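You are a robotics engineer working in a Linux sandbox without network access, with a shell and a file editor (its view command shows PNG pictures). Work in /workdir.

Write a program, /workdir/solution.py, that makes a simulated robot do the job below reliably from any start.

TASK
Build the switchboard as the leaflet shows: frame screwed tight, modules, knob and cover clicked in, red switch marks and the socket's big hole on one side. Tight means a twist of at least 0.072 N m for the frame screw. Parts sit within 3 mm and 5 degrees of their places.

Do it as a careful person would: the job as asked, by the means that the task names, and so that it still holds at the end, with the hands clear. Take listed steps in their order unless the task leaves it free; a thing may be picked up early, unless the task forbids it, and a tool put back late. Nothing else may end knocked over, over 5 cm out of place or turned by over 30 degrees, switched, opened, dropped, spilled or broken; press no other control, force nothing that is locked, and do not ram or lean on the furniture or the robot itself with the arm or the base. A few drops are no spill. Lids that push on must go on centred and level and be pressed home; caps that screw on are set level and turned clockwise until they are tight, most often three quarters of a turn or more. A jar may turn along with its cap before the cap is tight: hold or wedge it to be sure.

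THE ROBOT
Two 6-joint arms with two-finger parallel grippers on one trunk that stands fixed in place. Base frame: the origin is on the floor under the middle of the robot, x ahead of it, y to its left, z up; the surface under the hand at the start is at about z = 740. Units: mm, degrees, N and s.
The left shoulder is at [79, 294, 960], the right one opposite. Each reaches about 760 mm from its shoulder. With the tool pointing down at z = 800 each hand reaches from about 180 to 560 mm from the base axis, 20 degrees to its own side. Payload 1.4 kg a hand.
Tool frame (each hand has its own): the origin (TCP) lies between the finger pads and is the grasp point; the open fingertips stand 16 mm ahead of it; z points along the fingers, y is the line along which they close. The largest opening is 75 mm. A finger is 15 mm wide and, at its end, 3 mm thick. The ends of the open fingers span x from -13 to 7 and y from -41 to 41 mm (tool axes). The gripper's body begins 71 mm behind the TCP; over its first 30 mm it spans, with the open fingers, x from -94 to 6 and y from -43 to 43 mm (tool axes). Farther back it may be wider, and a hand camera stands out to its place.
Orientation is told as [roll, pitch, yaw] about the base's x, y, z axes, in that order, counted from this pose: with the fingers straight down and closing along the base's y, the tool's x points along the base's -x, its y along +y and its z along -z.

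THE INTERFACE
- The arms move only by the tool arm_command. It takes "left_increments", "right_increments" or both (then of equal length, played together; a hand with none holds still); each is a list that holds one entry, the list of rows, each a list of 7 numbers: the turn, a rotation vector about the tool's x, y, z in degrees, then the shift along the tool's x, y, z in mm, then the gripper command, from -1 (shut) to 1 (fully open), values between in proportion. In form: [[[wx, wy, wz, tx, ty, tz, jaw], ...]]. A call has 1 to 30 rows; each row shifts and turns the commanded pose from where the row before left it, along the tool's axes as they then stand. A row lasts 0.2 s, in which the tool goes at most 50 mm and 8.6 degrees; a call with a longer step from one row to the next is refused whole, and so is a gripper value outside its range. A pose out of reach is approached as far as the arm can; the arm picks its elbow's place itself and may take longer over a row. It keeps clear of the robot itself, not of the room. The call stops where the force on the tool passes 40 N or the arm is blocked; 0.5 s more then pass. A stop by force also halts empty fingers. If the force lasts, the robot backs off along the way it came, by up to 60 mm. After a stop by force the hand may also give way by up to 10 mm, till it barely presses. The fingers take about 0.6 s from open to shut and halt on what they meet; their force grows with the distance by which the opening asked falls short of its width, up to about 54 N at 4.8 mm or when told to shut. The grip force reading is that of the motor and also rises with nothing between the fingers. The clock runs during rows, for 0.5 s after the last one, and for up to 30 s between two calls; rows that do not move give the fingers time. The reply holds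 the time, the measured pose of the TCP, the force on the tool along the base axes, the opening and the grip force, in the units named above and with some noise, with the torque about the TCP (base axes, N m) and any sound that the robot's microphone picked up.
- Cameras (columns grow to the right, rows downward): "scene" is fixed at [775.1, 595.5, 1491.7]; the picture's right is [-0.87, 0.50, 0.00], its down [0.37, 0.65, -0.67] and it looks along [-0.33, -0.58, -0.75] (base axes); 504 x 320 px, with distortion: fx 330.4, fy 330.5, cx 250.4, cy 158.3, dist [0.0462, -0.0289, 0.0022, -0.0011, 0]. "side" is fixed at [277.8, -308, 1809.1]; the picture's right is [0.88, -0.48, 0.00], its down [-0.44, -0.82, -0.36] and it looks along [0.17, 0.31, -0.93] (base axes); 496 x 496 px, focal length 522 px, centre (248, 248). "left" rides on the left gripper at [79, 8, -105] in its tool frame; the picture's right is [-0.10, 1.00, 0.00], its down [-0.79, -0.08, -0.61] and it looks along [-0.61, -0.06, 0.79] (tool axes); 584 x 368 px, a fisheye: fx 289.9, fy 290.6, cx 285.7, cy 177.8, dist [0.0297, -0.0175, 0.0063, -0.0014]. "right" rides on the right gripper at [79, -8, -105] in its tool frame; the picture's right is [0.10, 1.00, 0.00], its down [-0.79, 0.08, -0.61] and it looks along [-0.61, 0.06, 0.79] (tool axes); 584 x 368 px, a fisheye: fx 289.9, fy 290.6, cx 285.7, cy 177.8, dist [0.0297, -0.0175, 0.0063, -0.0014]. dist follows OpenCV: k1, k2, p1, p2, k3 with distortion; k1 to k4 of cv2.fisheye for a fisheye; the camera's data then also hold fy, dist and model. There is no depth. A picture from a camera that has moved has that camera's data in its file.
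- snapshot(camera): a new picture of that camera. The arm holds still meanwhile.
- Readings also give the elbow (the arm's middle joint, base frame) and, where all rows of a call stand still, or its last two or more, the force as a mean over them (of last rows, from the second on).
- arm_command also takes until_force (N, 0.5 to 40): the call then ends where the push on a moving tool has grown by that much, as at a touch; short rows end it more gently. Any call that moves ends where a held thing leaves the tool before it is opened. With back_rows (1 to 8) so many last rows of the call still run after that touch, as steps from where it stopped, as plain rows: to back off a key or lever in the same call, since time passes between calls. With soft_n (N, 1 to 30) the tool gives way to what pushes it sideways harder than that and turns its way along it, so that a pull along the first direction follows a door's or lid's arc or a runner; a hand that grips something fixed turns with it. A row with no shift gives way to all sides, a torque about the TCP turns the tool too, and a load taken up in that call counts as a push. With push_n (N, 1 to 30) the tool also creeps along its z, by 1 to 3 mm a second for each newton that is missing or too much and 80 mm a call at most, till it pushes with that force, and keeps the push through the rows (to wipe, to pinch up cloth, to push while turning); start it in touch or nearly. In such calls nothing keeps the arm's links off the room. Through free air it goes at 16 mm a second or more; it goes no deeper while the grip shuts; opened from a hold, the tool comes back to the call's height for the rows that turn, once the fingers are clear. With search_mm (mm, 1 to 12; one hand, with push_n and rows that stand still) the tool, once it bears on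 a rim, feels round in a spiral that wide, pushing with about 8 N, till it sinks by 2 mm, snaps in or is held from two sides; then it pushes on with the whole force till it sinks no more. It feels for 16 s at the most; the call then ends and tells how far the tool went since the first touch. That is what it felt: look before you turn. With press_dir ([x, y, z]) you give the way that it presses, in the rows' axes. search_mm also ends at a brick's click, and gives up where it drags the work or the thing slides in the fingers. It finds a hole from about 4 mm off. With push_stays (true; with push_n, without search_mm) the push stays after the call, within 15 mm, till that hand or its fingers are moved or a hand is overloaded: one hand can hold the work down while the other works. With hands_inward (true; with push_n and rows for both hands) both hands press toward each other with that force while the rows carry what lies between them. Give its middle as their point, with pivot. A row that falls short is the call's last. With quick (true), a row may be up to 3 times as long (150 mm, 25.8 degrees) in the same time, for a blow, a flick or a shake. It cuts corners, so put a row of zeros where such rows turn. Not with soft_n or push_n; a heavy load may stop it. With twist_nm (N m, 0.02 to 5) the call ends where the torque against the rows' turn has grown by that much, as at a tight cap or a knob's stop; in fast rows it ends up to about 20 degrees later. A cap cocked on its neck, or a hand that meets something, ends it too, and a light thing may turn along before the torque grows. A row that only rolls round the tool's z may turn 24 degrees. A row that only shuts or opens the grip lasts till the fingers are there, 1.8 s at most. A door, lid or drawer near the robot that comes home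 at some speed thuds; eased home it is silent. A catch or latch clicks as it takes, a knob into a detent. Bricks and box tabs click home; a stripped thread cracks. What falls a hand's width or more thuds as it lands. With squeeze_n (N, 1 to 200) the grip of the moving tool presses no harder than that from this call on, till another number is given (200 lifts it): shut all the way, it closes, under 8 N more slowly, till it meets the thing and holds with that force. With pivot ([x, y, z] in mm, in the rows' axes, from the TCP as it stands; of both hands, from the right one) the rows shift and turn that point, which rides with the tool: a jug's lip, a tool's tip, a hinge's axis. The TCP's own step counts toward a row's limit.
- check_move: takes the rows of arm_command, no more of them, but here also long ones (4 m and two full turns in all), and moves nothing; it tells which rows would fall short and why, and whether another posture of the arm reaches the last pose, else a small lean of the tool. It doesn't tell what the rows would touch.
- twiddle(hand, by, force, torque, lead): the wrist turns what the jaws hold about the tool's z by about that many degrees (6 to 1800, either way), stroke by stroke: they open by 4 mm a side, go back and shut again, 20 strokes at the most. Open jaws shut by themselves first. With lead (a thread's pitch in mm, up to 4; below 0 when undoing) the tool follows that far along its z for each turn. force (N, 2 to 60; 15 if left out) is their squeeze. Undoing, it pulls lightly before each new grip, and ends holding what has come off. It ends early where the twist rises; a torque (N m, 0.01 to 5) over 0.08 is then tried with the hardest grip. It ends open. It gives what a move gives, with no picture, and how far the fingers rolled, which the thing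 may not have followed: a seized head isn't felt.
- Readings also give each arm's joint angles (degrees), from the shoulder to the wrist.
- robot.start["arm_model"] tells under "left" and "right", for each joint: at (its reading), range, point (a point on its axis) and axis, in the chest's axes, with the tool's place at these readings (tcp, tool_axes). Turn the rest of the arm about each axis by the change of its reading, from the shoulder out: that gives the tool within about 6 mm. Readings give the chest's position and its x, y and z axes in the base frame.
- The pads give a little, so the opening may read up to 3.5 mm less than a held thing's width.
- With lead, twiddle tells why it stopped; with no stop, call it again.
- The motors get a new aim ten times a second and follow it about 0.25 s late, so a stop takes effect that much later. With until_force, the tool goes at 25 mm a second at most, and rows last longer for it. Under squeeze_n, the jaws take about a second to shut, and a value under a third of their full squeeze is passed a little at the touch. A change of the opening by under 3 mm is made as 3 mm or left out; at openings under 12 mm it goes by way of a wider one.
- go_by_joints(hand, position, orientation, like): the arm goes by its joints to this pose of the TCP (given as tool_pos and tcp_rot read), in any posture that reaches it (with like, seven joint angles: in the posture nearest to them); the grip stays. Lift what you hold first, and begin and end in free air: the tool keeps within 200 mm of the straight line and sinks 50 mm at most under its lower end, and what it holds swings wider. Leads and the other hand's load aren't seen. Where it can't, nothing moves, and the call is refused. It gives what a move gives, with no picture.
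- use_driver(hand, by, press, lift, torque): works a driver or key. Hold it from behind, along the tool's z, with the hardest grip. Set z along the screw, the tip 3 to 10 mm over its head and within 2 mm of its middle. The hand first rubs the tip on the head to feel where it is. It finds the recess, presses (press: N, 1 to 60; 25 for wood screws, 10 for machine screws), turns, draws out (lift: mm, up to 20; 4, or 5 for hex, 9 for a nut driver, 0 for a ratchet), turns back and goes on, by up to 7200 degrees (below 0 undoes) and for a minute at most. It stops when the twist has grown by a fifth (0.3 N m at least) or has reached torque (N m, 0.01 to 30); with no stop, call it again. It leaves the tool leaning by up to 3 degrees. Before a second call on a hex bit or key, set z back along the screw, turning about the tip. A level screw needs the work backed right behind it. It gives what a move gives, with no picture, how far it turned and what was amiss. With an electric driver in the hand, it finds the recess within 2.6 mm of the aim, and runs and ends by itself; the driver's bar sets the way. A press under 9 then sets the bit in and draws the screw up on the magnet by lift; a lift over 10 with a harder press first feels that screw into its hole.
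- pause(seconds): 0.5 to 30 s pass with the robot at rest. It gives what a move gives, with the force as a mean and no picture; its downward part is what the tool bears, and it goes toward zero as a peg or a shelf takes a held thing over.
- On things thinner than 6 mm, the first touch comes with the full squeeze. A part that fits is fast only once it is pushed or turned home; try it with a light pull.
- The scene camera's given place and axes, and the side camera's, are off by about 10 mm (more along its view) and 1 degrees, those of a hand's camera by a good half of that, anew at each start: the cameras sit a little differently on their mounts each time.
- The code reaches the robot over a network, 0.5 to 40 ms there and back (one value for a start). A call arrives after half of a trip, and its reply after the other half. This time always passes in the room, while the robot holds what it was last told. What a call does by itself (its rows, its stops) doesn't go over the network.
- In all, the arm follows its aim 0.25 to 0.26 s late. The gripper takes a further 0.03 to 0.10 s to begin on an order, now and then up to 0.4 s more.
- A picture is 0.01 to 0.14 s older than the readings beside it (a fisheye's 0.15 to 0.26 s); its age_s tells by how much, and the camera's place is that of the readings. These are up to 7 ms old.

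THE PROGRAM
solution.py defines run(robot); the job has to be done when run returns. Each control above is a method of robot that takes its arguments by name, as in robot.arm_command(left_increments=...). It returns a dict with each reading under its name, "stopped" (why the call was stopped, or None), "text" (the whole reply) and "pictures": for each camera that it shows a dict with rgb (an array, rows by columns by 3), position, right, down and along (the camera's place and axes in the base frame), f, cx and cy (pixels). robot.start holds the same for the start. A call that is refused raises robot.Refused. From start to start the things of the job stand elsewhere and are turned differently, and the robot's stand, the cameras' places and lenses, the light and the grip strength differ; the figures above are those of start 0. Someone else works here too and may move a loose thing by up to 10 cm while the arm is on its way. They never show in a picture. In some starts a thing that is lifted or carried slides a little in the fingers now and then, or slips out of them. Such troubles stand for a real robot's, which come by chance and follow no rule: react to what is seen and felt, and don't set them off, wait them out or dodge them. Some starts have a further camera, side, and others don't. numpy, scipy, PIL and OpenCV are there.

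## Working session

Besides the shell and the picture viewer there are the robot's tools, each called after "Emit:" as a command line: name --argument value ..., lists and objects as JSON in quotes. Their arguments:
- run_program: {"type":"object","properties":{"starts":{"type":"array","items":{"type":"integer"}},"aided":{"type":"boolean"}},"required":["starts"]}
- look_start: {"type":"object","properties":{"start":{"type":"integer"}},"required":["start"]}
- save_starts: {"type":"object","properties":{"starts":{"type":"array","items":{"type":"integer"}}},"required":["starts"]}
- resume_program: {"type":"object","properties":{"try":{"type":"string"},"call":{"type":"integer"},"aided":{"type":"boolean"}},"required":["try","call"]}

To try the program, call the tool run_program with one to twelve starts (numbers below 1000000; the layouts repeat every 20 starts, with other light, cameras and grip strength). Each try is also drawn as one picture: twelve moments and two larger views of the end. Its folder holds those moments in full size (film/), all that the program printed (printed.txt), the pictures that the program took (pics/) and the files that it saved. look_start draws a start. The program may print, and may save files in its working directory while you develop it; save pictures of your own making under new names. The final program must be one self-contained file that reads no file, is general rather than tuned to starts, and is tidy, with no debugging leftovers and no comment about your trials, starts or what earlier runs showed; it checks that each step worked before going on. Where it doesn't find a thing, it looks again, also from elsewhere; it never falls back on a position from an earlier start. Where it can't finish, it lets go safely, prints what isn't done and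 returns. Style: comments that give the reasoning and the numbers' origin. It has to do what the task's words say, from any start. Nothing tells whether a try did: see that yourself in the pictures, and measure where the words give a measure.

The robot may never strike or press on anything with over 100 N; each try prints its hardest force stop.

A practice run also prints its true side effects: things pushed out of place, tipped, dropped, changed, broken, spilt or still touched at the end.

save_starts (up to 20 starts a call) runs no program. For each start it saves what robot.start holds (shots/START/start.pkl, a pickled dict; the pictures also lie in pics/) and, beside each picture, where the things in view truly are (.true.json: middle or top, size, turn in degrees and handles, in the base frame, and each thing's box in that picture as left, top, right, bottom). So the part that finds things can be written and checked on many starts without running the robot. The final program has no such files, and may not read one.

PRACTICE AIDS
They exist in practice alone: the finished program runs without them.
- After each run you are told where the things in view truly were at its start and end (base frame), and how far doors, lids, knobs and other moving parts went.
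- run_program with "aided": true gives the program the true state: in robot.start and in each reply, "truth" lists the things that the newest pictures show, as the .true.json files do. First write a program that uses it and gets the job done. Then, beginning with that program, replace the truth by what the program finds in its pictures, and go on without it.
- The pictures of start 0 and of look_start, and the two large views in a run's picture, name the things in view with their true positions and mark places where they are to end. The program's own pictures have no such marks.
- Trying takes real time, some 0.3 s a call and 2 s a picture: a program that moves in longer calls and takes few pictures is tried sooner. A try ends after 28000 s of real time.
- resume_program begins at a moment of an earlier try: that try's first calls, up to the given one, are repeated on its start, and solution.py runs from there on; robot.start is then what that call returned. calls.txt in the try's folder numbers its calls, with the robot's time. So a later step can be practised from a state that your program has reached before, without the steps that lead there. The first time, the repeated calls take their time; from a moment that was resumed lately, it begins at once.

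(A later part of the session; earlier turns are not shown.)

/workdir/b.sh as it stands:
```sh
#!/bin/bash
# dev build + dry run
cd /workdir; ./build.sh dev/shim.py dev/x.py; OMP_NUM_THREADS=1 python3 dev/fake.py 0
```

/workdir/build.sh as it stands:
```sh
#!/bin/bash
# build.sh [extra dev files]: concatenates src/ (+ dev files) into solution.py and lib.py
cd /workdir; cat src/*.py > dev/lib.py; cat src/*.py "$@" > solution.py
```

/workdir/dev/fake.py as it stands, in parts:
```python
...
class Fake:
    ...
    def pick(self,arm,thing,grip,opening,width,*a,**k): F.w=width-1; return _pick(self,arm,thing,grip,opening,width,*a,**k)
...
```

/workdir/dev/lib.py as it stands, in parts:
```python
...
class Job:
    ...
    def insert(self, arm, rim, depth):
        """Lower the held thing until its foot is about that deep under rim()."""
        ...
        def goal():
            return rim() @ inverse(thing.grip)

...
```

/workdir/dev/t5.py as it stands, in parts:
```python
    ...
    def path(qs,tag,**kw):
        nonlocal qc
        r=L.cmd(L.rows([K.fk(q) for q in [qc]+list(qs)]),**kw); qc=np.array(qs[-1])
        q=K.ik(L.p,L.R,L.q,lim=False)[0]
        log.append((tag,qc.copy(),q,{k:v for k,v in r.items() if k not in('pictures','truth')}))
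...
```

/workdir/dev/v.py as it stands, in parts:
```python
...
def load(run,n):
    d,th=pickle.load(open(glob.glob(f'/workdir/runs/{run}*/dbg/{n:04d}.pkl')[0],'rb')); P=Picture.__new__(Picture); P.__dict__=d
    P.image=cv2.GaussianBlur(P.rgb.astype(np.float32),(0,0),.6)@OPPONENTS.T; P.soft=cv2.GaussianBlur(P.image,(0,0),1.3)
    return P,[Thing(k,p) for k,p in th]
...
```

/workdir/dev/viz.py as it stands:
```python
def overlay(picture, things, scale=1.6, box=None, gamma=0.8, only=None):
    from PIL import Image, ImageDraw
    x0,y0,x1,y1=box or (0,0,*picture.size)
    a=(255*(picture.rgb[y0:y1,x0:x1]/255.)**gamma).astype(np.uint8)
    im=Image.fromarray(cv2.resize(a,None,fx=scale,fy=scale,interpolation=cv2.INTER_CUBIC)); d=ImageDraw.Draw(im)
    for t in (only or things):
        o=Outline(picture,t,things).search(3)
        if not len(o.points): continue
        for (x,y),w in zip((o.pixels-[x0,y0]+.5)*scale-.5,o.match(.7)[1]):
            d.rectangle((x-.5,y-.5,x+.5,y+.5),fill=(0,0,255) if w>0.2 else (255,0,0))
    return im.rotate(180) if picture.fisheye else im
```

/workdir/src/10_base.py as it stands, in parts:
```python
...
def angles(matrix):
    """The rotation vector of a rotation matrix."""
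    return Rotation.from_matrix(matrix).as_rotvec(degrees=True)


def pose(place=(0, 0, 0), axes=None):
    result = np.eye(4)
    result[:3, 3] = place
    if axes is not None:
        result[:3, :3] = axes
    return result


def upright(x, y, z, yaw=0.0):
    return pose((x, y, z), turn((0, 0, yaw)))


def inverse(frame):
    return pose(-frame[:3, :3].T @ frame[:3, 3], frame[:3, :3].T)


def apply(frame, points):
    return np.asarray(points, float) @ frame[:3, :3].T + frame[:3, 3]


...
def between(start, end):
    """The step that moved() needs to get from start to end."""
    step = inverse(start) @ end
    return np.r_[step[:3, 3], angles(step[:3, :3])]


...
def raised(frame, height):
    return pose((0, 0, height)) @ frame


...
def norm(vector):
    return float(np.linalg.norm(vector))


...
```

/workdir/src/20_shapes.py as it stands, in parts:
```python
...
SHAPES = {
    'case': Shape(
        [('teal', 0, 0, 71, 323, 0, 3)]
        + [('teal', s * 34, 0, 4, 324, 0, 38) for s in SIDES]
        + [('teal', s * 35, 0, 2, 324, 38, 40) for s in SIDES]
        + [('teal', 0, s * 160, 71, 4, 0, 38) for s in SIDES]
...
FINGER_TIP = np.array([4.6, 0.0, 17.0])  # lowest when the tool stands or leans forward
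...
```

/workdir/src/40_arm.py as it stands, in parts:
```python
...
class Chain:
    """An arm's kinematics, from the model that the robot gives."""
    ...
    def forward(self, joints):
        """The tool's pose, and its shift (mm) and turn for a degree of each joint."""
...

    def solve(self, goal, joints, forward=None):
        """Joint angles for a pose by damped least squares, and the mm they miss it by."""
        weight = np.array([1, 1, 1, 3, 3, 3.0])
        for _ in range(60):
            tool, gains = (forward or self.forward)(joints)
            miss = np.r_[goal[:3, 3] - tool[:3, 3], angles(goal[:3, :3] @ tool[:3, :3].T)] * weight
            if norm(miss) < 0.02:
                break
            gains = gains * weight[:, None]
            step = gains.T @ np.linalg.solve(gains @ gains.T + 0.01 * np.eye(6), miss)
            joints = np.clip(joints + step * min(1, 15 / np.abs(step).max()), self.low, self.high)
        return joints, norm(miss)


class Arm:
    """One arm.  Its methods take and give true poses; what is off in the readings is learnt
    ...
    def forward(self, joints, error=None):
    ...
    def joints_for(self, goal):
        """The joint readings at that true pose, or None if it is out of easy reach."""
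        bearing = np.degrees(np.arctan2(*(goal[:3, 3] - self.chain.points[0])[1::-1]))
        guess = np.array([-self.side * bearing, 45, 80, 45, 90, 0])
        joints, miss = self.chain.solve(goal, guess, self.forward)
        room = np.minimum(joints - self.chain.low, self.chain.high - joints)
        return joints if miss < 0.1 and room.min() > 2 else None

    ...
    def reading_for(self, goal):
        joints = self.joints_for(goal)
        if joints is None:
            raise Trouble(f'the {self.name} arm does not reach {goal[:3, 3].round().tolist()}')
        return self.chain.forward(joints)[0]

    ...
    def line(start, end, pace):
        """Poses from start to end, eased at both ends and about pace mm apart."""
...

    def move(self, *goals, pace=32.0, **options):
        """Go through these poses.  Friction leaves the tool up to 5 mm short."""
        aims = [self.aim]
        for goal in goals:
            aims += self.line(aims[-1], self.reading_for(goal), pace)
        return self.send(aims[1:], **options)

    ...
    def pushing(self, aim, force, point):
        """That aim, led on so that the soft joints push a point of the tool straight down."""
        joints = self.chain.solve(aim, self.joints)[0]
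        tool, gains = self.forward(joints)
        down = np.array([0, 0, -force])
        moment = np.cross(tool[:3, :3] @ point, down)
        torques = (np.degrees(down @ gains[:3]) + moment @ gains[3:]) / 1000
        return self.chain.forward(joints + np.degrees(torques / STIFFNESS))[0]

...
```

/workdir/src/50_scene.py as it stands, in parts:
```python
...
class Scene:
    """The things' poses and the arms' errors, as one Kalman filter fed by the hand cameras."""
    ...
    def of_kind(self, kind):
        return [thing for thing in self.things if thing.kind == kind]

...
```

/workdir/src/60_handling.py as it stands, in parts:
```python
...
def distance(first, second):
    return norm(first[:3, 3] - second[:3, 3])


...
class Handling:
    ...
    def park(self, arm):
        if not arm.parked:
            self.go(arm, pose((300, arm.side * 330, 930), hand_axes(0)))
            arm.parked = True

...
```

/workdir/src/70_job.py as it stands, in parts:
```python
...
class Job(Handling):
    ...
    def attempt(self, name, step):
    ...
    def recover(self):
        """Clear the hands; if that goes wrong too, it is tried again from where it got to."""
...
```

```bash
cd /workdir && cat dev/shim.py dev/fake.py dev/x.py dev/lg.sh dev/v.py; nproc; free -g
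```

```text
# ---- dev shim: logging, overlays, checkpoints -------------------------------------------
import os, pickle, sys, io, time, traceback
np.set_printoptions(precision=1, suppress=True, linewidth=220)
exec(open('/workdir/dev/viz.py').read())
LOG = open('log.txt', 'w'); os.makedirs('dbg', exist_ok=True)
def log(*a): print(*a, file=LOG, flush=True)
class Spy:
    def __init__(s, robot): s.r=robot; s.start=robot.start; s.Refused=robot.Refused; s.n=0; s.truth=None
    def __getattr__(s, name):
        f=getattr(s.r,name)
        def g(**kw):
            s.n+=1; r=f(**kw); s.last=r
            if r.get('truth'): s.truth=r['truth']
            if name not in ('arm_command','snapshot'): log(s.n,name,kw,'->',' | '.join(l for l in r['text'].split('\n') if not l.startswith(('left','right','chest'))))
            else:
                ex=[l for l in r['text'].split('\n') if l and not l.startswith(('left','right','chest','time_s','truth','stops so far')) ] if name=='arm_command' else []
                if ex: log(s.n,'   TEXT',' | '.join(ex)[:400])
            return r
        return g
def true_of(spy,thing):
    tr=spy.truth; tr=tr.get('things',tr) if isinstance(tr,dict) else tr or []
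    c=[t for t in tr if thing.kind in t['name'].split() and not(thing.kind=='dimmer' and 'knob' in t['name']) and not (thing.kind=='frame' and 'screw' in t['name'])]
    if c:
        t=min(c,key=lambda t:norm(np.array(t['centre'])-thing.pose[:3,3])); return f"true {t['centre']} yaw {t['yaw']} tilt {t['tilt']} z {t['foot_top_z']}"
    return ''
def rel(scene,T):
    "pose in the true world's frame, by way of the case"
    c=scene.of_kind('case'); T=(upright(470,-75,748)@inverse(c[0].pose) if c else np.eye(4))@T
    return T
def show(T): return f'{T[:3,3]}{angles(T[:3,:3])}'
_send,_nudge,_look=Arm.send,Arm.nudge,Scene.look
def send(self,aims,**o):
    sent=aims[-1]; r=_send(self,aims,**o)
    T=rel(JOB.scene,self.pose); miss=''
    if getattr(self,'_goal',None) is not None:
        G=self._goal; P=self.pose; miss=f'miss {P[:3,3]-G[:3,3]}{angles(P[:3,:3]@G[:3,:3].T)}'; self._goal=None
    log(self.robot.n,self.name[0],len(aims),f'tip {apply(T,FINGER_TIP)} lag {sent[:3,3]-self.reading[:3,3]} F {self.force} Tz {r[self.name+"_wrist_torque"][2]} w {self.width} g {r[self.name+"_finger_force"]}',miss,o or '')
    DATA.append((self.robot.n,self.name,self.chain.solve(sent,self.joints)[0],self.joints,self.chain.forward(self.joints)[1],self.force,np.array(r[self.name+'_wrist_torque']),all(norm(between(aims[0],x))<.01 for x in aims)))
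    return r
DATA=[]
def nudge(self,goal,*a,**o): self._goal=goal; return _nudge(self,goal,*a,**o)
def look(self,arm,picture=None):
    b=arm.pose; old={t:t.pose for t in self.things}; g=arm.held.grip if arm.held else None
    P=_look(self,arm,picture); n=arm.robot.n
    log(n,'LOOK',arm.name,between(b,arm.pose),' '.join(f'{t.kind[:3]}:{t.quality:.1f}' for t in self.things if t.quality>0))
    for t in self.things:
        if t is arm.held: log('     held',t.kind,'%.2f'%t.quality,'dgrip',between(g,t.grip),show(rel(self,t.pose)),true_of(arm.robot,t))
        elif t.grip is None and norm(between(old[t],t.pose)[:5])>0.8: log('     moved',t.kind,between(old[t],t.pose),show(rel(self,t.pose)),true_of(arm.robot,t))
    keep=Picture.__new__(Picture); keep.__dict__={k:v for k,v in P.__dict__.items() if k not in('image','soft')}
    pickle.dump((keep.__dict__,[(t.kind,t.pose) for t in self.things]),open(f'dbg/{n:04d}.pkl','wb'))
    return P
Arm.send,Arm.nudge,Scene.look=send,nudge,look
class _P(pickle.Pickler):
    def persistent_id(s,o):
        if isinstance(o,Spy): return ('spy',0)
        if isinstance(o,Shape): return ('shape',[k for k,v in SHAPES.items() if v is o][0])
        if isinstance(o,type) and o.__name__ in ('Job','Arm','Scene','Thing','Chain','Picture') : return ('class',o.__name__)
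def checkpoint(name):
    _P(open(f'{name}.ck','wb')).dump((JOB,JOB.robot.n)); log('CHECKPOINT',name,JOB.robot.n); print('ck',name,JOB.robot.n,end='; ')
def restore(spy,path):
    class U(pickle.Unpickler):
        def persistent_load(s,p): return spy if p[0]=='spy' else SHAPES[p[1]] if p[0]=='shape' else globals()[p[1]]
    job,spy.n=U(open(path,'rb')).load(); return job
def run(robot):
    global JOB
    spy=Spy(robot); t0=time.time()
    JOB=restore(spy,'/workdir/runs/'+RESUME) if RESUME else Job(spy)
    try: steps(JOB)
    except Exception: s=traceback.format_exc(); log(s); print(s[-500:])
    pickle.dump(DATA,open('data.pkl','wb')); print('real %.0f s'%(time.time()-t0))
"offline kinematic stand-in: python3 dev/fake.py [start]"
import sys,pickle,runpy,os,numpy as np
sys.path.insert(0,'/workdir/dev')
import lib
from scipy.spatial.transform import Rotation
class Fake:
    class Refused(Exception): pass
    def __init__(s,n):
        s.start=pickle.load(open(f'/workdir/shots/{n}/start.pkl','rb')); s.r={k:v for k,v in s.start.items() if k!='pictures'}; s.r.setdefault('text',''); s.r.setdefault('stopped',None)
        s.arms={a:lib.Arm(s,a) for a in ('left','right')}; s.t=0
    def arm_command(s,**kw):
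        for a,A in s.arms.items():
            rows=kw.get(a+'_increments')
            if not rows: continue
            T=A.reading; q=A.joints; assert len(rows[0])<=30
            for r in rows[0]:
                assert np.linalg.norm(r[:3])<=8.6 and np.linalg.norm(r[3:6])<=50,r
                T=lib.moved(T,np.r_[r[3:6],r[:3]]); q,e=A.chain.solve(T,q)
                if e>1: print('SHORT',a,T[:3,3],e)
            s.r=dict(s.r); s.r[a+'_tool_pos']=T[:3,3]; s.r[a+'_tcp_rot']=Rotation.from_matrix(T[:3,:3]@lib.FINGERS_DOWN).as_euler('xyz',degrees=True)
            s.r[a+'_joint angles']=np.insert(q,2,0); s.r[a+'_grip_width']=(r[6]+1)*37.5 if r[6]>-1 else getattr(s,'w',0); A.take(s.r)
        return s.r
    def snapshot(s,camera): return dict(pictures=s.start['pictures'],text='')
    def pause(s,seconds): return s.r
    def twiddle(s,**k): return s.r
if __name__=='__main__':
    os.chdir('/tmp'); G={'__name__':'sol'}; exec(compile(open('/workdir/solution.py').read(),'/workdir/solution.py','exec'),G)
    from s4 import TRUE
    def look(self,arm,picture=None):
        for t in self.things: t.quality=0.9
        if arm.held: self.carry_along(arm,arm.pose)
        return picture or arm.picture()
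    def case(self,arm,p):
        for k,x,y,z in TRUE: self.put(G['Thing'](k,lib.upright(x,y,z)),lib.spread(1,1,1,1,1,1))
    _pick=G['Job'].pick
    def pick(self,arm,thing,grip,opening,width,*a,**k): F.w=width-1; return _pick(self,arm,thing,grip,opening,width,*a,**k)
    G['Job'].pick=pick
    _bd=G['Job'].bear_down
    def bd(self,arm,point,most,*a,**k):
        a0=arm.aim; _bd(self,arm,point,6,*a,**k); arm.send(arm.line(arm.aim,a0,16)); return True
    G['Job'].bear_down=bd
    G['_look']=look; G['Scene'].search_case=case; G['fit_mount']=lambda p,m:m
    F=Fake(int(sys.argv[1]) if sys.argv[1:] else 0)
    if G.get('RESUME'):
        j=G['restore'](G['Spy'](F),'/workdir/runs/'+G['RESUME'])
        for a in j.arms: F.r={**F.r,**{k:v for k,v in a.reply.items() if k.startswith(a.name)}}; F.arms[a.name].chain=a.chain; F.arms[a.name].take(F.r)
    G['run'](F); print('fake ok')
RESUME='026_start2/c4.ck'
_s2=Arm.send
def s2(self,aims,**o):
    r=_s2(self,aims,**o)
    if self.lead>15 or 'snap' in r['text']:
        q=self.robot.snapshot(camera=self.name); log('     ',true_of(self.robot,JOB.one('cover')),q['text'][:100] if 'heard' in q['text'] else '')
    return r
Arm.send=s2
def steps(job):
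    self=job; cover,case=job.one('cover'),job.one('case')
    job.built.append(cover)
    def place(): return self.one('frame').pose @ upright(0,0,FRAME_HEIGHT)
    arm,snapped=job.press(lambda: raised(place(),COVER_TOP+1),28,60,True)
    cover.pose=raised(place(),1); job.scene.put(cover,spread(.7,.7,1,.5,.5,.3))
    job.withdraw(arm); log('PRESS',snapped,true_of(job.robot,cover),show(rel(job.scene,cover.pose)))
    job.park(arm); checkpoint('done')
#!/bin/bash
# lg.sh RUN from to [cols]: compact log
awk -v a=$2 -v b=$3 '{ if ($1 ~ /^[0-9]+$/) n=$1; if (n>=a && n<=b) print }' /workdir/runs/$1/log.txt | grep -vE "TEXT stops so far: [0-9]+(, the hardest at [0-9]+ N)?$" | sed -E 's/\] [a-z]{3}:[0-9].*/]/; s/ +/ /g; s/\[ /[/g; s/ \]/]/g; s/ Tz [-0-9.]+//; s/ tip//; s/\{.squeeze_n.: 200\}//; s/ g [0-9.]+//; s/(miss \[[^]]*\]).*/\1/' | cut -c1-${4:-170}
"v.py RUN scale cols [box=x0,y0,x1,y1] [raw] n n n : overlays of the looks -> m.png"
import sys,pickle,glob; sys.path.insert(0,'/workdir/dev')
from lib import *; from show import sheet
exec(open('/workdir/dev/viz.py').read())
def load(run,n):
    d,th=pickle.load(open(glob.glob(f'/workdir/runs/{run}*/dbg/{n:04d}.pkl')[0],'rb')); P=Picture.__new__(Picture); P.__dict__=d
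    P.image=cv2.GaussianBlur(P.rgb.astype(np.float32),(0,0),.6)@OPPONENTS.T; P.soft=cv2.GaussianBlur(P.image,(0,0),1.3)
    return P,[Thing(k,p) for k,p in th]
if __name__=='__main__':
    run,sc,cols,*a=sys.argv[1:]; box=None; raw=False; ims=[]; lab=[]
    for x in a:
        if x.startswith('box='):
            x0,y0,x1,y1=map(int,x[4:].split(',')); box=(584-x1,368-y1,584-x0,368-y0)   # given in the upright picture
        elif x in('raw','fit'): raw=x=='raw'
        elif ':' in x: run=x[:-1]
        else:
            P,T=load(run,int(x)); ims.append(overlay(P,[] if raw else T,float(sc),box,0.7)); lab.append(x)
    sheet(ims,'/workdir/m.png',int(cols),lab)
2
               total        used        free      shared  buff/cache   available
Mem:               3           0           3           0           0           3
Swap:              0           0           0
```

```bash
cd /workdir && cat > dev/shim.py <<'EOF'

# ---- dev shim: logging, overlays, checkpoints -------------------------------------------
import os, pickle, sys, io, time, traceback
np.set_printoptions(precision=1, suppress=True, linewidth=220)
LOG = open('log.txt', 'w'); os.makedirs('dbg', exist_ok=True)
def log(*a): print(*a, file=LOG, flush=True)
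class Spy:
    def __init__(s, robot): s.r=robot; s.start=robot.start; s.Refused=robot.Refused; s.n=0; s.truth=None; s.t=0
    def __getattr__(s, name):
        f=getattr(s.r,name)
        def g(**kw):
            s.n+=1; r=f(**kw); s.last=r; s.t=r.get('time_s',s.t)
            if r.get('truth'): s.truth=r['truth']
            if name not in ('arm_command','snapshot'): log(s.n,name,kw,'->',' | '.join(l for l in r['text'].split('\n') if not l.startswith(('left','right','chest'))))
            elif name=='snapshot':
                if 'heard' in r['text']: log(s.n,'   TEXT(snapshot)',[l for l in r['text'].split('\n') if 'heard' in l])
            else:
                ex=[l for l in r['text'].split('\n') if l and not l.startswith(('left','right','chest','time_s','truth','stops so far')) ]
                if ex: log(s.n,'   TEXT',' | '.join(ex)[:400])
            return r
        return g
def true_of(spy,thing):
    tr=spy.truth; tr=tr.get('things',tr) if isinstance(tr,dict) else tr or []
    c=[t for t in tr if thing.kind in t['name'].split() and not(thing.kind=='dimmer' and 'knob' in t['name']) and not (thing.kind=='frame' and 'screw' in t['name'])]
    if c:
        P=rel(JOB.scene,thing.pose)@pose((0,0,thing.shape.most[2]/2))
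        t=min(c,key=lambda t:norm(np.array(t['centre'])-P[:3,3])); return f"true {t['centre']} yaw {t['yaw']} tilt {t['tilt']} z {t['foot_top_z']}"
    return ''
def rel(scene,T):
    "pose in the true world's frame, by way of the case"
    c=scene.of_kind('case'); T=(upright(470,-75,748)@inverse(c[0].pose) if c else np.eye(4))@T
    return T
def show(T): return f'{T[:3,3]}{angles(T[:3,:3])}'
_send,_nudge,_look=Arm.send,Arm.nudge,Scene.look
def send(self,aims,**o):
    sent=aims[-1]
    try: return _send(self,aims,**o)
    finally:
        r=self.reply; T=rel(JOB.scene,self.pose); miss=''
        if getattr(self,'_goal',None) is not None:
            G=self._goal; P=self.pose; miss=f'miss {P[:3,3]-G[:3,3]}{angles(P[:3,:3]@G[:3,:3].T)}'; self._goal=None
        log(self.robot.n,self.name[0],len(aims),f'tip {apply(T,FINGER_TIP)} lag {sent[:3,3]-self.reading[:3,3]} F {np.array(r[self.name+"_force"])} Tz {r[self.name+"_wrist_torque"][2]} w {self.width} g {r[self.name+"_finger_force"]}',miss,o or '',sys._getframe(1).f_code.co_name+'<'+sys._getframe(2).f_code.co_name+'<'+sys._getframe(3).f_code.co_name)
def nudge(self,goal,*a,**o): self._goal=goal; return _nudge(self,goal,*a,**o)
def look(self,arm,picture=None):
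    b=arm.pose; old={t:t.pose for t in self.things}; g=arm.held.grip if arm.held else None
    P=_look(self,arm,picture); n=arm.robot.n
    log(n,'LOOK',arm.name,between(b,arm.pose),' '.join(f'{t.kind[:3]}:{t.quality:.1f}' for t in self.things if t.quality>0))
    for t in self.things:
        if t is arm.held: log('     held',t.kind,'%.2f'%t.quality,'dgrip',between(g,t.grip),show(rel(self,t.pose)),true_of(arm.robot,t))
        elif t.grip is None and (norm(between(old[t],t.pose)[:5])>0.8 or (JOB.built and t is JOB.built[-1])): log('     moved',t.kind,'%.2f'%t.quality,between(old[t],t.pose),show(rel(self,t.pose)),true_of(arm.robot,t))
    keep={k:v for k,v in P.__dict__.items() if k not in('image','soft','rgb')}
    keep['jpg']=cv2.imencode('.png',P.rgb)[1]
    pickle.dump((keep,[(t.kind,t.pose) for t in self.things]),open(f'dbg/{n:04d}.pkl','wb'))
    return P
Arm.send,Arm.nudge,Scene.look=send,nudge,look
class _P(pickle.Pickler):
    def persistent_id(s,o):
        if isinstance(o,Spy): return ('spy',0)
        if isinstance(o,Shape): return ('shape',[k for k,v in SHAPES.items() if v is o][0])
        if isinstance(o,type) and o.__name__ in ('Job','Arm','Scene','Thing','Chain','Picture') : return ('class',o.__name__)
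def checkpoint(name):
    for a in JOB.arms: a.reply={k:v for k,v in a.reply.items() if k not in('pictures','truth')}
    _P(open(f'{name}.ck','wb')).dump((JOB,JOB.robot.n)); log('CHECKPOINT',name,JOB.robot.n,'t',JOB.robot.t)
def restore(spy,path):
    class U(pickle.Unpickler):
        def persistent_load(s,p): return spy if p[0]=='spy' else SHAPES[p[1]] if p[0]=='shape' else globals()[p[1]]
    job,spy.n=U(open(path,'rb')).load(); return job
_print=print
def print(*a,**k):
    if 'file' not in k: log(JOB.robot.n,'PRINT',*a); _print(JOB.robot.n,*a,**k)
    else: _print(*a,**k)
def all_steps(job,first=0,last=99):
    "the job's own steps, with a checkpoint before each"
    for k,(name,step) in enumerate(job.steps()):
        if first<=k<=last:
            checkpoint(f'k{k:02d}'); log(job.robot.n,'STEP',k,name)
            if not job.attempt(name,step): print('GAVE UP',k,name); break
    checkpoint('end')
def finish(job):
    job.recover()
    for arm in job.arms: job.park(arm)
def run(robot):
    global JOB
    spy=Spy(robot); t0=time.time()
    JOB=restore(spy,'/workdir/runs/'+RESUME) if RESUME else Job(spy)
    try: steps(JOB)
    except Exception: s=traceback.format_exc(); log(s); print(s[-500:])
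    print('real %.0f s'%(time.time()-t0))
EOF
cat > dev/x.py <<'EOF'
RESUME=None
def steps(job):
    all_steps(job); finish(job)
EOF
python3 - <<'EOF'
import re
s=open('/workdir/dev/fake.py').read()
s=s.replace("""    def pick(self,arm,thing,grip,opening,width,*a,**k): F.w=width-1; return _pick(self,arm,thing,grip,opening,width,*a,**k)""","""    def pick(self,arm,thing,grip,width,*a,**k): F.w=width-1; return _pick(self,arm,thing,grip,width,*a,**k)""")
s=s.replace("_bd(self,arm,point,6,*a,**k); arm.send(arm.line(arm.aim,a0,16)); return True","_bd(self,arm,point,6,*a,**k); arm.send(arm.line(arm.aim,a0,16)); arm.snaps+=most>20")
s=s.replace("        return s.r\n    def snapshot","        s.r['stopped']=None\n        if 'twist_nm' in kw:\n            s.t+=1\n            if s.t%30>24: s.r['stopped']='torque'\n        return s.r\n    def snapshot")
open('/workdir/dev/fake.py','w').write(s)
s=open('/workdir/dev/v.py').read()
s=s.replace("P.__dict__=d\n","P.__dict__=d\n    if 'jpg' in d: P.rgb=cv2.imdecode(d['jpg'],1)\n")
open('/workdir/dev/v.py','w').write(s)
EOF
time ./b.sh | tail -20; df -h /workdir | tail -1; du -sh runs
```

```text
173 ements': [rows]}, **options))
              ~~~~~~~~~~~~~~~~~~~~~~^^^^^^^^^^^^^^^^^^^^^^^^^^^^^^^^^^^^^^^^^^^^^^^^^^
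  File "/workdir/solution.py", line 1839, in g
    s.n+=1; r=f(**kw); s.last=r; s.t=r.get('time_s',s.t)
              ~^^^^^^
  File "/workdir/dev/fake.py", line 17, in arm_command
    assert np.linalg.norm(r[:3])<=8.6 and np.linalg.norm(r[3:6])<=50,r
           ^^^^^^^^^^^^^^^^^^^^^^^^^^^^^^^^^^^^^^^^^^^^^^^^^^^^^^^^^
AssertionError: [1.9, -6.8, 167.0, -18.4, -119.5, -4.3, -1.0]

173 real 3 s
fake ok
/dev/vda        252G  2.7G   79G   4% /
837M	runs
real	0m3.755s
user	0m3.446s
sys	0m0.141s
```

```bash
cd /workdir && python3 - <<'EOF'
s=open('src/40_arm.py').read()
s=s.replace('''    def solve(self, goal, joints, forward=None):
        """Joint angles for a pose by damped least squares, and the mm they miss it by."""
        weight = np.array([1, 1, 1, 3, 3, 3.0])
''','''    def solve(self, goal, joints=None, forward=None):
        """Joint angles for a pose by damped least squares, and the mm they miss it by."""
        if joints is None:  # begin facing the goal, with the elbow up and the wrist unrolled
            bearing = np.degrees(np.arctan2(*(goal[:3, 3] - self.points[0])[1::-1]))
            joints = np.array([bearing * np.sign(self.axes[0, 2]), 45, 80, 45, 90, 0])
        weight = np.array([1, 1, 1, 3, 3, 3.0])
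''')
s=s.replace('''        bearing = np.degrees(np.arctan2(*(goal[:3, 3] - self.chain.points[0])[1::-1]))
        guess = np.array([-self.side * bearing, 45, 80, 45, 90, 0])
        joints, miss = self.chain.solve(goal, guess, self.forward)
''','''        joints, miss = self.chain.solve(goal, forward=self.forward)
''')
s=s.replace("joints = self.chain.solve(aim, self.joints)[0]","joints = self.chain.solve(aim)[0]")
open('src/40_arm.py','w').write(s)
EOF
python3 - <<'EOF'
import pickle,sys
sys.path.insert(0,'/workdir/dev')
import lib,numpy as np
s=pickle.load(open('/workdir/shots/0/start.pkl','rb'))
for n in 'left','right': print(lib.Chain(s,n).axes[0], lib.Chain(s,n).low, lib.Chain(s,n).high)
EOF
time ./b.sh | tail -20
```

```text
[ 0.  0. -1.] [-148.  -88.    2.  -88.    2. -118.] [173. 118. 175.  88. 178. 118.]
[0. 0. 1.] [-148.  -88.    2.  -88.    2. -118.] [173. 118. 175.  88. 178. 118.]
SHORT left [469.1  71.7 837.6] 366.11958637731067
SHORT left [469.   71.6 837.1] 382.4738056819393
SHORT left [469.   71.5 836.7] 396.3079285668488
SHORT left [468.9  71.4 836.3] 407.6281074081756
SHORT left [468.9  71.4 836.1] 416.0303579599467
SHORT left [468.9  71.4 835.9] 421.21623078495077
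SHORT left [468.9  71.4 835.9] 423.1533460146486
SHORT left [468.9  71.4 833.9] 423.1532415413961
SHORT left [468.9  71.4 833.9] 423.15322689874
SHORT left [468.9  71.4 830.9] 423.17672073779966
SHORT left [468.9  71.4 827.9] 423.1624022340117
SHORT left [469.   71.2 827.9] 447.3785405019024
SHORT left [469.2  71.1 827.9] 471.3907754068628
SHORT left [469.4  71.  827.9] 495.82878812380835
SHORT left [469.6  70.9 827.9] 520.2577611305372
SHORT left [469.8  70.9 827.9] 544.7859848698993
1079 Trouble with tightening the left screw: the screw does not come tight on the frame
1082 GAVE UP 4 tightening the left screw
1086 real 36 s
fake ok
real	0m36.685s
user	0m36.001s
sys	0m0.422s
```

```bash
cd /workdir && ./b.sh | head -12; grep -n "STEP" /tmp/log.txt; awk '/STEP 4/{f=1} f' /tmp/log.txt | cut -c1-220 | grep -v moved | head -40
```

```text
384 Trouble with tightening the left screw: the screw does not come tight on the frame
SHORT left [470.2  73.8 841.9] 4.408156923545295
SHORT left [470.1  73.7 841.9] 23.020186028017164
SHORT left [470.1  73.6 841.9] 42.80719839353443
SHORT left [470.   73.4 842. ] 64.45847768906114
SHORT left [469.9  73.3 842. ] 87.3242120982717
SHORT left [469.9  73.2 842. ] 110.99954120385802
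SHORT left [469.8  73.  842. ] 135.38714829809365
SHORT left [469.7  72.8 842. ] 160.26061578388524
SHORT left [469.6  72.8 842. ] 185.39448714021708
SHORT left [469.5  72.6 842. ] 210.5622694255726
SHORT left [469.4  72.4 842. ] 235.4246415347673
2:0 STEP 0 finding the parts
37:26 STEP 1 seating the frame
84:67 STEP 2 setting the left screw
139:111 STEP 3 setting the right screw
194:155 STEP 4 tightening the left screw
155 STEP 4 tightening the left screw
156 r 7 tip [ 295.4 -330.1  913. ] lag [0. 0. 0.] F [ 1.5 -0.4  0.1] Tz 0.01 w 18.0 g 0.1   move<go<park
157 l 25 tip [471.   73.6 824.6] lag [-0. -0.  0.] F [ 0.5 -0.3  0.5] Tz 0.01 w 22.0 g 0.0   move<go<travel
158 l 2 tip [471.   73.6 816.6] lag [-0. -0.  0.] F [ 0.5 -0.3  0.5] Tz 0.01 w 22.0 g 0.0 miss [ 0.  0. -0.][0. 0. 0.]  nudge<nudge<close_in
159 l 1 tip [471.   73.6 816.6] lag [0. 0. 0.] F [ 0.5 -0.3  0.5] Tz 0.01 w 22.0 g 0.0   rest<close_in<tighten
160 LOOK left [0. 0. 0. 0. 0. 0.] cas:0.9 rai:0.9 fra:0.9 cov:0.9 fus:0.9 bel:0.9 ind:0.9 swi:0.9 swi:0.9 swi:0.9 swi:0.9 dim:0.9 soc:0.9 kno:0.9 blo:0.9 scr:0.9 scr:0.9
161 l 15 tip [468.7  73.3 816.5] lag [ 0.  -0.1  0.1] F [ 0.5 -0.3  0.5] Tz 0.01 w 22.0 g 0.0   sweep<tighten<attempt
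162 l 1 tip [468.7  73.3 816.5] lag [0. 0. 0.] F [ 0.5 -0.3  0.5] Tz 0.01 w 22.0 g 0.0   rest<tighten<attempt
163 LOOK left [0. 0. 0. 0. 0. 0.] cas:0.9 rai:0.9 fra:0.9 cov:0.9 fus:0.9 bel:0.9 ind:0.9 swi:0.9 swi:0.9 swi:0.9 swi:0.9 dim:0.9 soc:0.9 kno:0.9 blo:0.9 scr:0.9 scr:0.9
164 l 15 tip [469.6  71.  816.6] lag [ 0.  0. -0.] F [ 0.5 -0.3  0.5] Tz 0.01 w 22.0 g 0.0   sweep<tighten<attempt
165 l 1 tip [469.6  71.  816.6] lag [0. 0. 0.] F [ 0.5 -0.3  0.5] Tz 0.01 w 22.0 g 0.0   rest<tighten<attempt
166 LOOK left [0. 0. 0. 0. 0. 0.] cas:0.9 rai:0.9 fra:0.9 cov:0.9 fus:0.9 bel:0.9 ind:0.9 swi:0.9 swi:0.9 swi:0.9 swi:0.9 dim:0.9 soc:0.9 kno:0.9 blo:0.9 scr:0.9 scr:0.9
167 l 3 tip [469.6  71.1 803.6] lag [ 0. -0.  0.] F [ 0.5 -0.3  0.5] Tz 0.01 w 22.0 g 0.0 miss [-0.  0. -0.][0. 0. 0.]  nudge<nudge<creep
168 l 2 tip [469.6  71.1 797.6] lag [ 0. -0.  0.] F [ 0.5 -0.3  0.5] Tz 0.01 w 22.0 g 0.0 miss [-0.  0. -0.][0. 0. 0.]  nudge<nudge<creep
169 l 1 tip [469.6  71.  793.6] lag [ 0.  0. -0.] F [ 0.5 -0.3  0.5] Tz 0.01 w 22.0 g 0.0 miss [-0.1 -0.   0. ][0. 0. 0.]  nudge<nudge<creep
170 l 1 tip [469.6  71.1 792.3] lag [ 0.  0. -0.] F [ 0.5 -0.3  0.5] Tz 0.01 w 22.0 g 0.0 miss [-0.  0.  0.][0. 0. 0.]  nudge<nudge<creep
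171 l 4 tip [464.6  75.4 781.7] lag [-0. -0. -0.] F [ 0.5 -0.3  0.5] Tz 0.01 w 22.0 g 0.0   sweep<tighten<attempt
172 l 3 tip [464.6  75.4 781.7] lag [0. 0. 0.] F [ 0.5 -0.3  0.5] Tz 0.01 w 8.0 g 0.0  {'squeeze_n': 200} grip<tighten<attempt
173 l 28 tip [464.7  75.6 781.6] lag [-0. -0.  0.] F [ 0.5 -0.3  0.5] Tz 0.01 w 8.0 g 0.0  {'twist_nm': 0.09} sweep<tighten<attempt
174 l 3 tip [464.7  75.6 781.6] lag [0. 0. 0.] F [ 0.5 -0.3  0.5] Tz 0.01 w 22.0 g 0.0   grip<tighten<attempt
175 l 30 tip [469.6  71.1 794.6] lag [ 0.  -0.1  0. ] F [ 0.5 -0.3  0.5] Tz 0.01 w 22.0 g 0.0   sweep<tighten<attempt
176 l 1 tip [469.6  71.1 794.6] lag [0. 0. 0.] F [ 0.5 -0.3  0.5] Tz 0.01 w 22.0 g 0.0   rest<tighten<attempt
177 LOOK left [0. 0. 0. 0. 0. 0.] cas:0.9 rai:0.9 fra:0.9 cov:0.9 fus:0.9 bel:0.9 ind:0.9 swi:0.9 swi:0.9 swi:0.9 swi:0.9 dim:0.9 soc:0.9 kno:0.9 blo:0.9 scr:0.9 scr:0.9
178 l 1 tip [469.6  71.1 793.6] lag [ 0. -0.  0.] F [ 0.5 -0.3  0.5] Tz 0.01 w 22.0 g 0.0 miss [-0.  0. -0.][0. 0. 0.]  nudge<nudge<creep
179 l 1 tip [469.6  71.1 792.3] lag [ 0.  -0.1  0. ] F [ 0.5 -0.3  0.5] Tz 0.01 w 22.0 g 0.0 miss [-0.   0.1 -0. ][0. 0. 0.]  nudge<nudge<creep
180 l 4 tip [464.6  75.4 781.6] lag [-0.  0.  0.] F [ 0.5 -0.3  0.5] Tz 0.01 w 22.0 g 0.0   sweep<tighten<attempt
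181 l 3 tip [464.6  75.4 781.6] lag [0. 0. 0.] F [ 0.5 -0.3  0.5] Tz 0.01 w 8.0 g 0.0  {'squeeze_n': 200} grip<tighten<attempt
182 l 28 tip [464.7  75.6 781.6] lag [-0. -0.  0.] F [ 0.5 -0.3  0.5] Tz 0.01 w 8.0 g 0.0  {'twist_nm': 0.09} sweep<tighten<attempt
183 l 3 tip [464.7  75.6 781.6] lag [0. 0. 0.] F [ 0.5 -0.3  0.5] Tz 0.01 w 22.0 g 0.0   grip<tighten<attempt
184 l 30 tip [469.6  71.1 794.6] lag [-0. -0. -0.] F [ 0.5 -0.3  0.5] Tz 0.01 w 22.0 g 0.0   sweep<tighten<attempt
185 l 1 tip [469.6  71.1 794.6] lag [0. 0. 0.] F [ 0.5 -0.3  0.5] Tz 0.01 w 22.0 g 0.0   rest<tighten<attempt
186 LOOK left [0. 0. 0. 0. 0. 0.] cas:0.9 rai:0.9 fra:0.9 cov:0.9 fus:0.9 bel:0.9 ind:0.9 swi:0.9 swi:0.9 swi:0.9 swi:0.9 dim:0.9 soc:0.9 kno:0.9 blo:0.9 scr:0.9 scr:0.9
187 l 1 tip [469.6  71.1 793.6] lag [ 0. -0. -0.] F [ 0.5 -0.3  0.5] Tz 0.01 w 22.0 g 0.0 miss [-0.  0.  0.][ 0. -0. -0.]  nudge<nudge<creep
188 l 1 tip [469.6  71.1 792.3] lag [-0. -0. -0.] F [ 0.5 -0.3  0.5] Tz 0.01 w 22.0 g 0.0 miss [0. 0. 0.][ 0. -0. -0.]  nudge<nudge<creep
189 l 4 tip [464.5  75.4 781.6] lag [0. 0. 0.] F [ 0.5 -0.3  0.5] Tz 0.01 w 22.0 g 0.0   sweep<tighten<attempt
190 l 3 tip [464.5  75.4 781.6] lag [0. 0. 0.] F [ 0.5 -0.3  0.5] Tz 0.01 w 8.0 g 0.0  {'squeeze_n': 200} grip<tighten<attempt
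191 l 28 tip [464.7  75.5 781.6] lag [-0.  0. -0.] F [ 0.5 -0.3  0.5] Tz 0.01 w 8.0 g 0.0  {'twist_nm': 0.09} sweep<tighten<attempt
192 l 3 tip [464.7  75.5 781.6] lag [0. 0. 0.] F [ 0.5 -0.3  0.5] Tz 0.01 w 22.0 g 0.0   grip<tighten<attempt
193 l 30 tip [469.7  71.  794.6] lag [-0.  0. -0.] F [ 0.5 -0.3  0.5] Tz 0.01 w 22.0 g 0.0   sweep<tighten<attempt
194 l 1 tip [469.7  71.  794.6] lag [0. 0. 0.] F [ 0.5 -0.3  0.5] Tz 0.01 w 22.0 g 0.0   rest<tighten<attempt
```

```bash
cd /workdir && python3 - <<'EOF'
s=open('src/40_arm.py').read()
old=s[s.index("    def move(self, *goals"):s.index("    def nudge(self")]
new='''    def move(self, goal, pace=32.0):
        """Go to a pose.  Friction leaves the tool up to 5 mm short."""
        end, joints = self.reading_for(goal), self.joints_for(goal)
        if abs(joints[5] - self.joints[5]) < 120:
            return self.send(self.line(self.aim, end, pace))
        # The wrist does not roll all the way round, so the shorter way may be barred.
        half = self.chain.forward((joints + self.joints) / 2)[0]
        half[:3, 3] = (self.aim[:3, 3] + end[:3, 3]) / 2
        return self.send(self.line(self.aim, half, pace) + self.line(half, end, pace))

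'''
s=s.replace(old,new)
open('src/40_arm.py','w').write(s)
s=open('dev/fake.py').read()
s=s.replace("            s.t+=1\n","            s.t+=1\n            A=[a for a in G['JOB'].arms if a.name+'_increments' in kw][0]; sc=min(G['JOB'].scene.of_kind('screw'),key=lambda t:lib.distance(t.pose,A.pose)); sc.pose=lib.raised(sc.pose,-0.45*(sc.pose[2,3]>774.3))\n")
s=s.replace("s.t%30>24","s.t%14>11")
open('dev/fake.py','w').write(s)
EOF
grep -n "\.move(" src/*.py; time ./b.sh | tail; grep STEP /tmp/log.txt
```

```text
src/40_arm.py:211:        self.move(self.drawn_in(raised(self.pose, height + 8 * adrift)), pace=8)
src/60_handling.py:80:            if arm.move(tool)['stopped'] and arm.move(tool, pace=16)['stopped']:
1064 real 24 s
fake ok
0 STEP 0 finding the parts
26 STEP 1 seating the frame
67 STEP 2 setting the left screw
111 STEP 3 setting the right screw
155 STEP 4 tightening the left screw
285 STEP 5 tightening the right screw
425 STEP 6 setting the fuse in slot 1
468 STEP 7 clicking in the fuse in slot 1
483 STEP 8 setting the indicator in slot 2
525 STEP 9 clicking in the indicator in slot 2
540 STEP 10 setting the switch in slot 3
582 STEP 11 clicking in the switch in slot 3
597 STEP 12 setting the switch in slot 4
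639 STEP 13 clicking in the switch in slot 4
655 STEP 14 setting the switch in slot 5
698 STEP 15 clicking in the switch in slot 5
714 STEP 16 setting the switch in slot 6
757 STEP 17 clicking in the switch in slot 6
773 STEP 18 setting the bell in slot 7
816 STEP 19 clicking in the bell in slot 7
832 STEP 20 setting the dimmer in slot 8
874 STEP 21 clicking in the dimmer in slot 8
890 STEP 22 setting the socket in slot 9
935 STEP 23 clicking in the socket in slot 9
950 STEP 24 setting the knob
992 STEP 25 clicking the knob on
1007 STEP 26 setting the cover
1044 STEP 27 clicking the cover on
real	0m24.256s
user	0m22.968s
sys	0m0.570s
```

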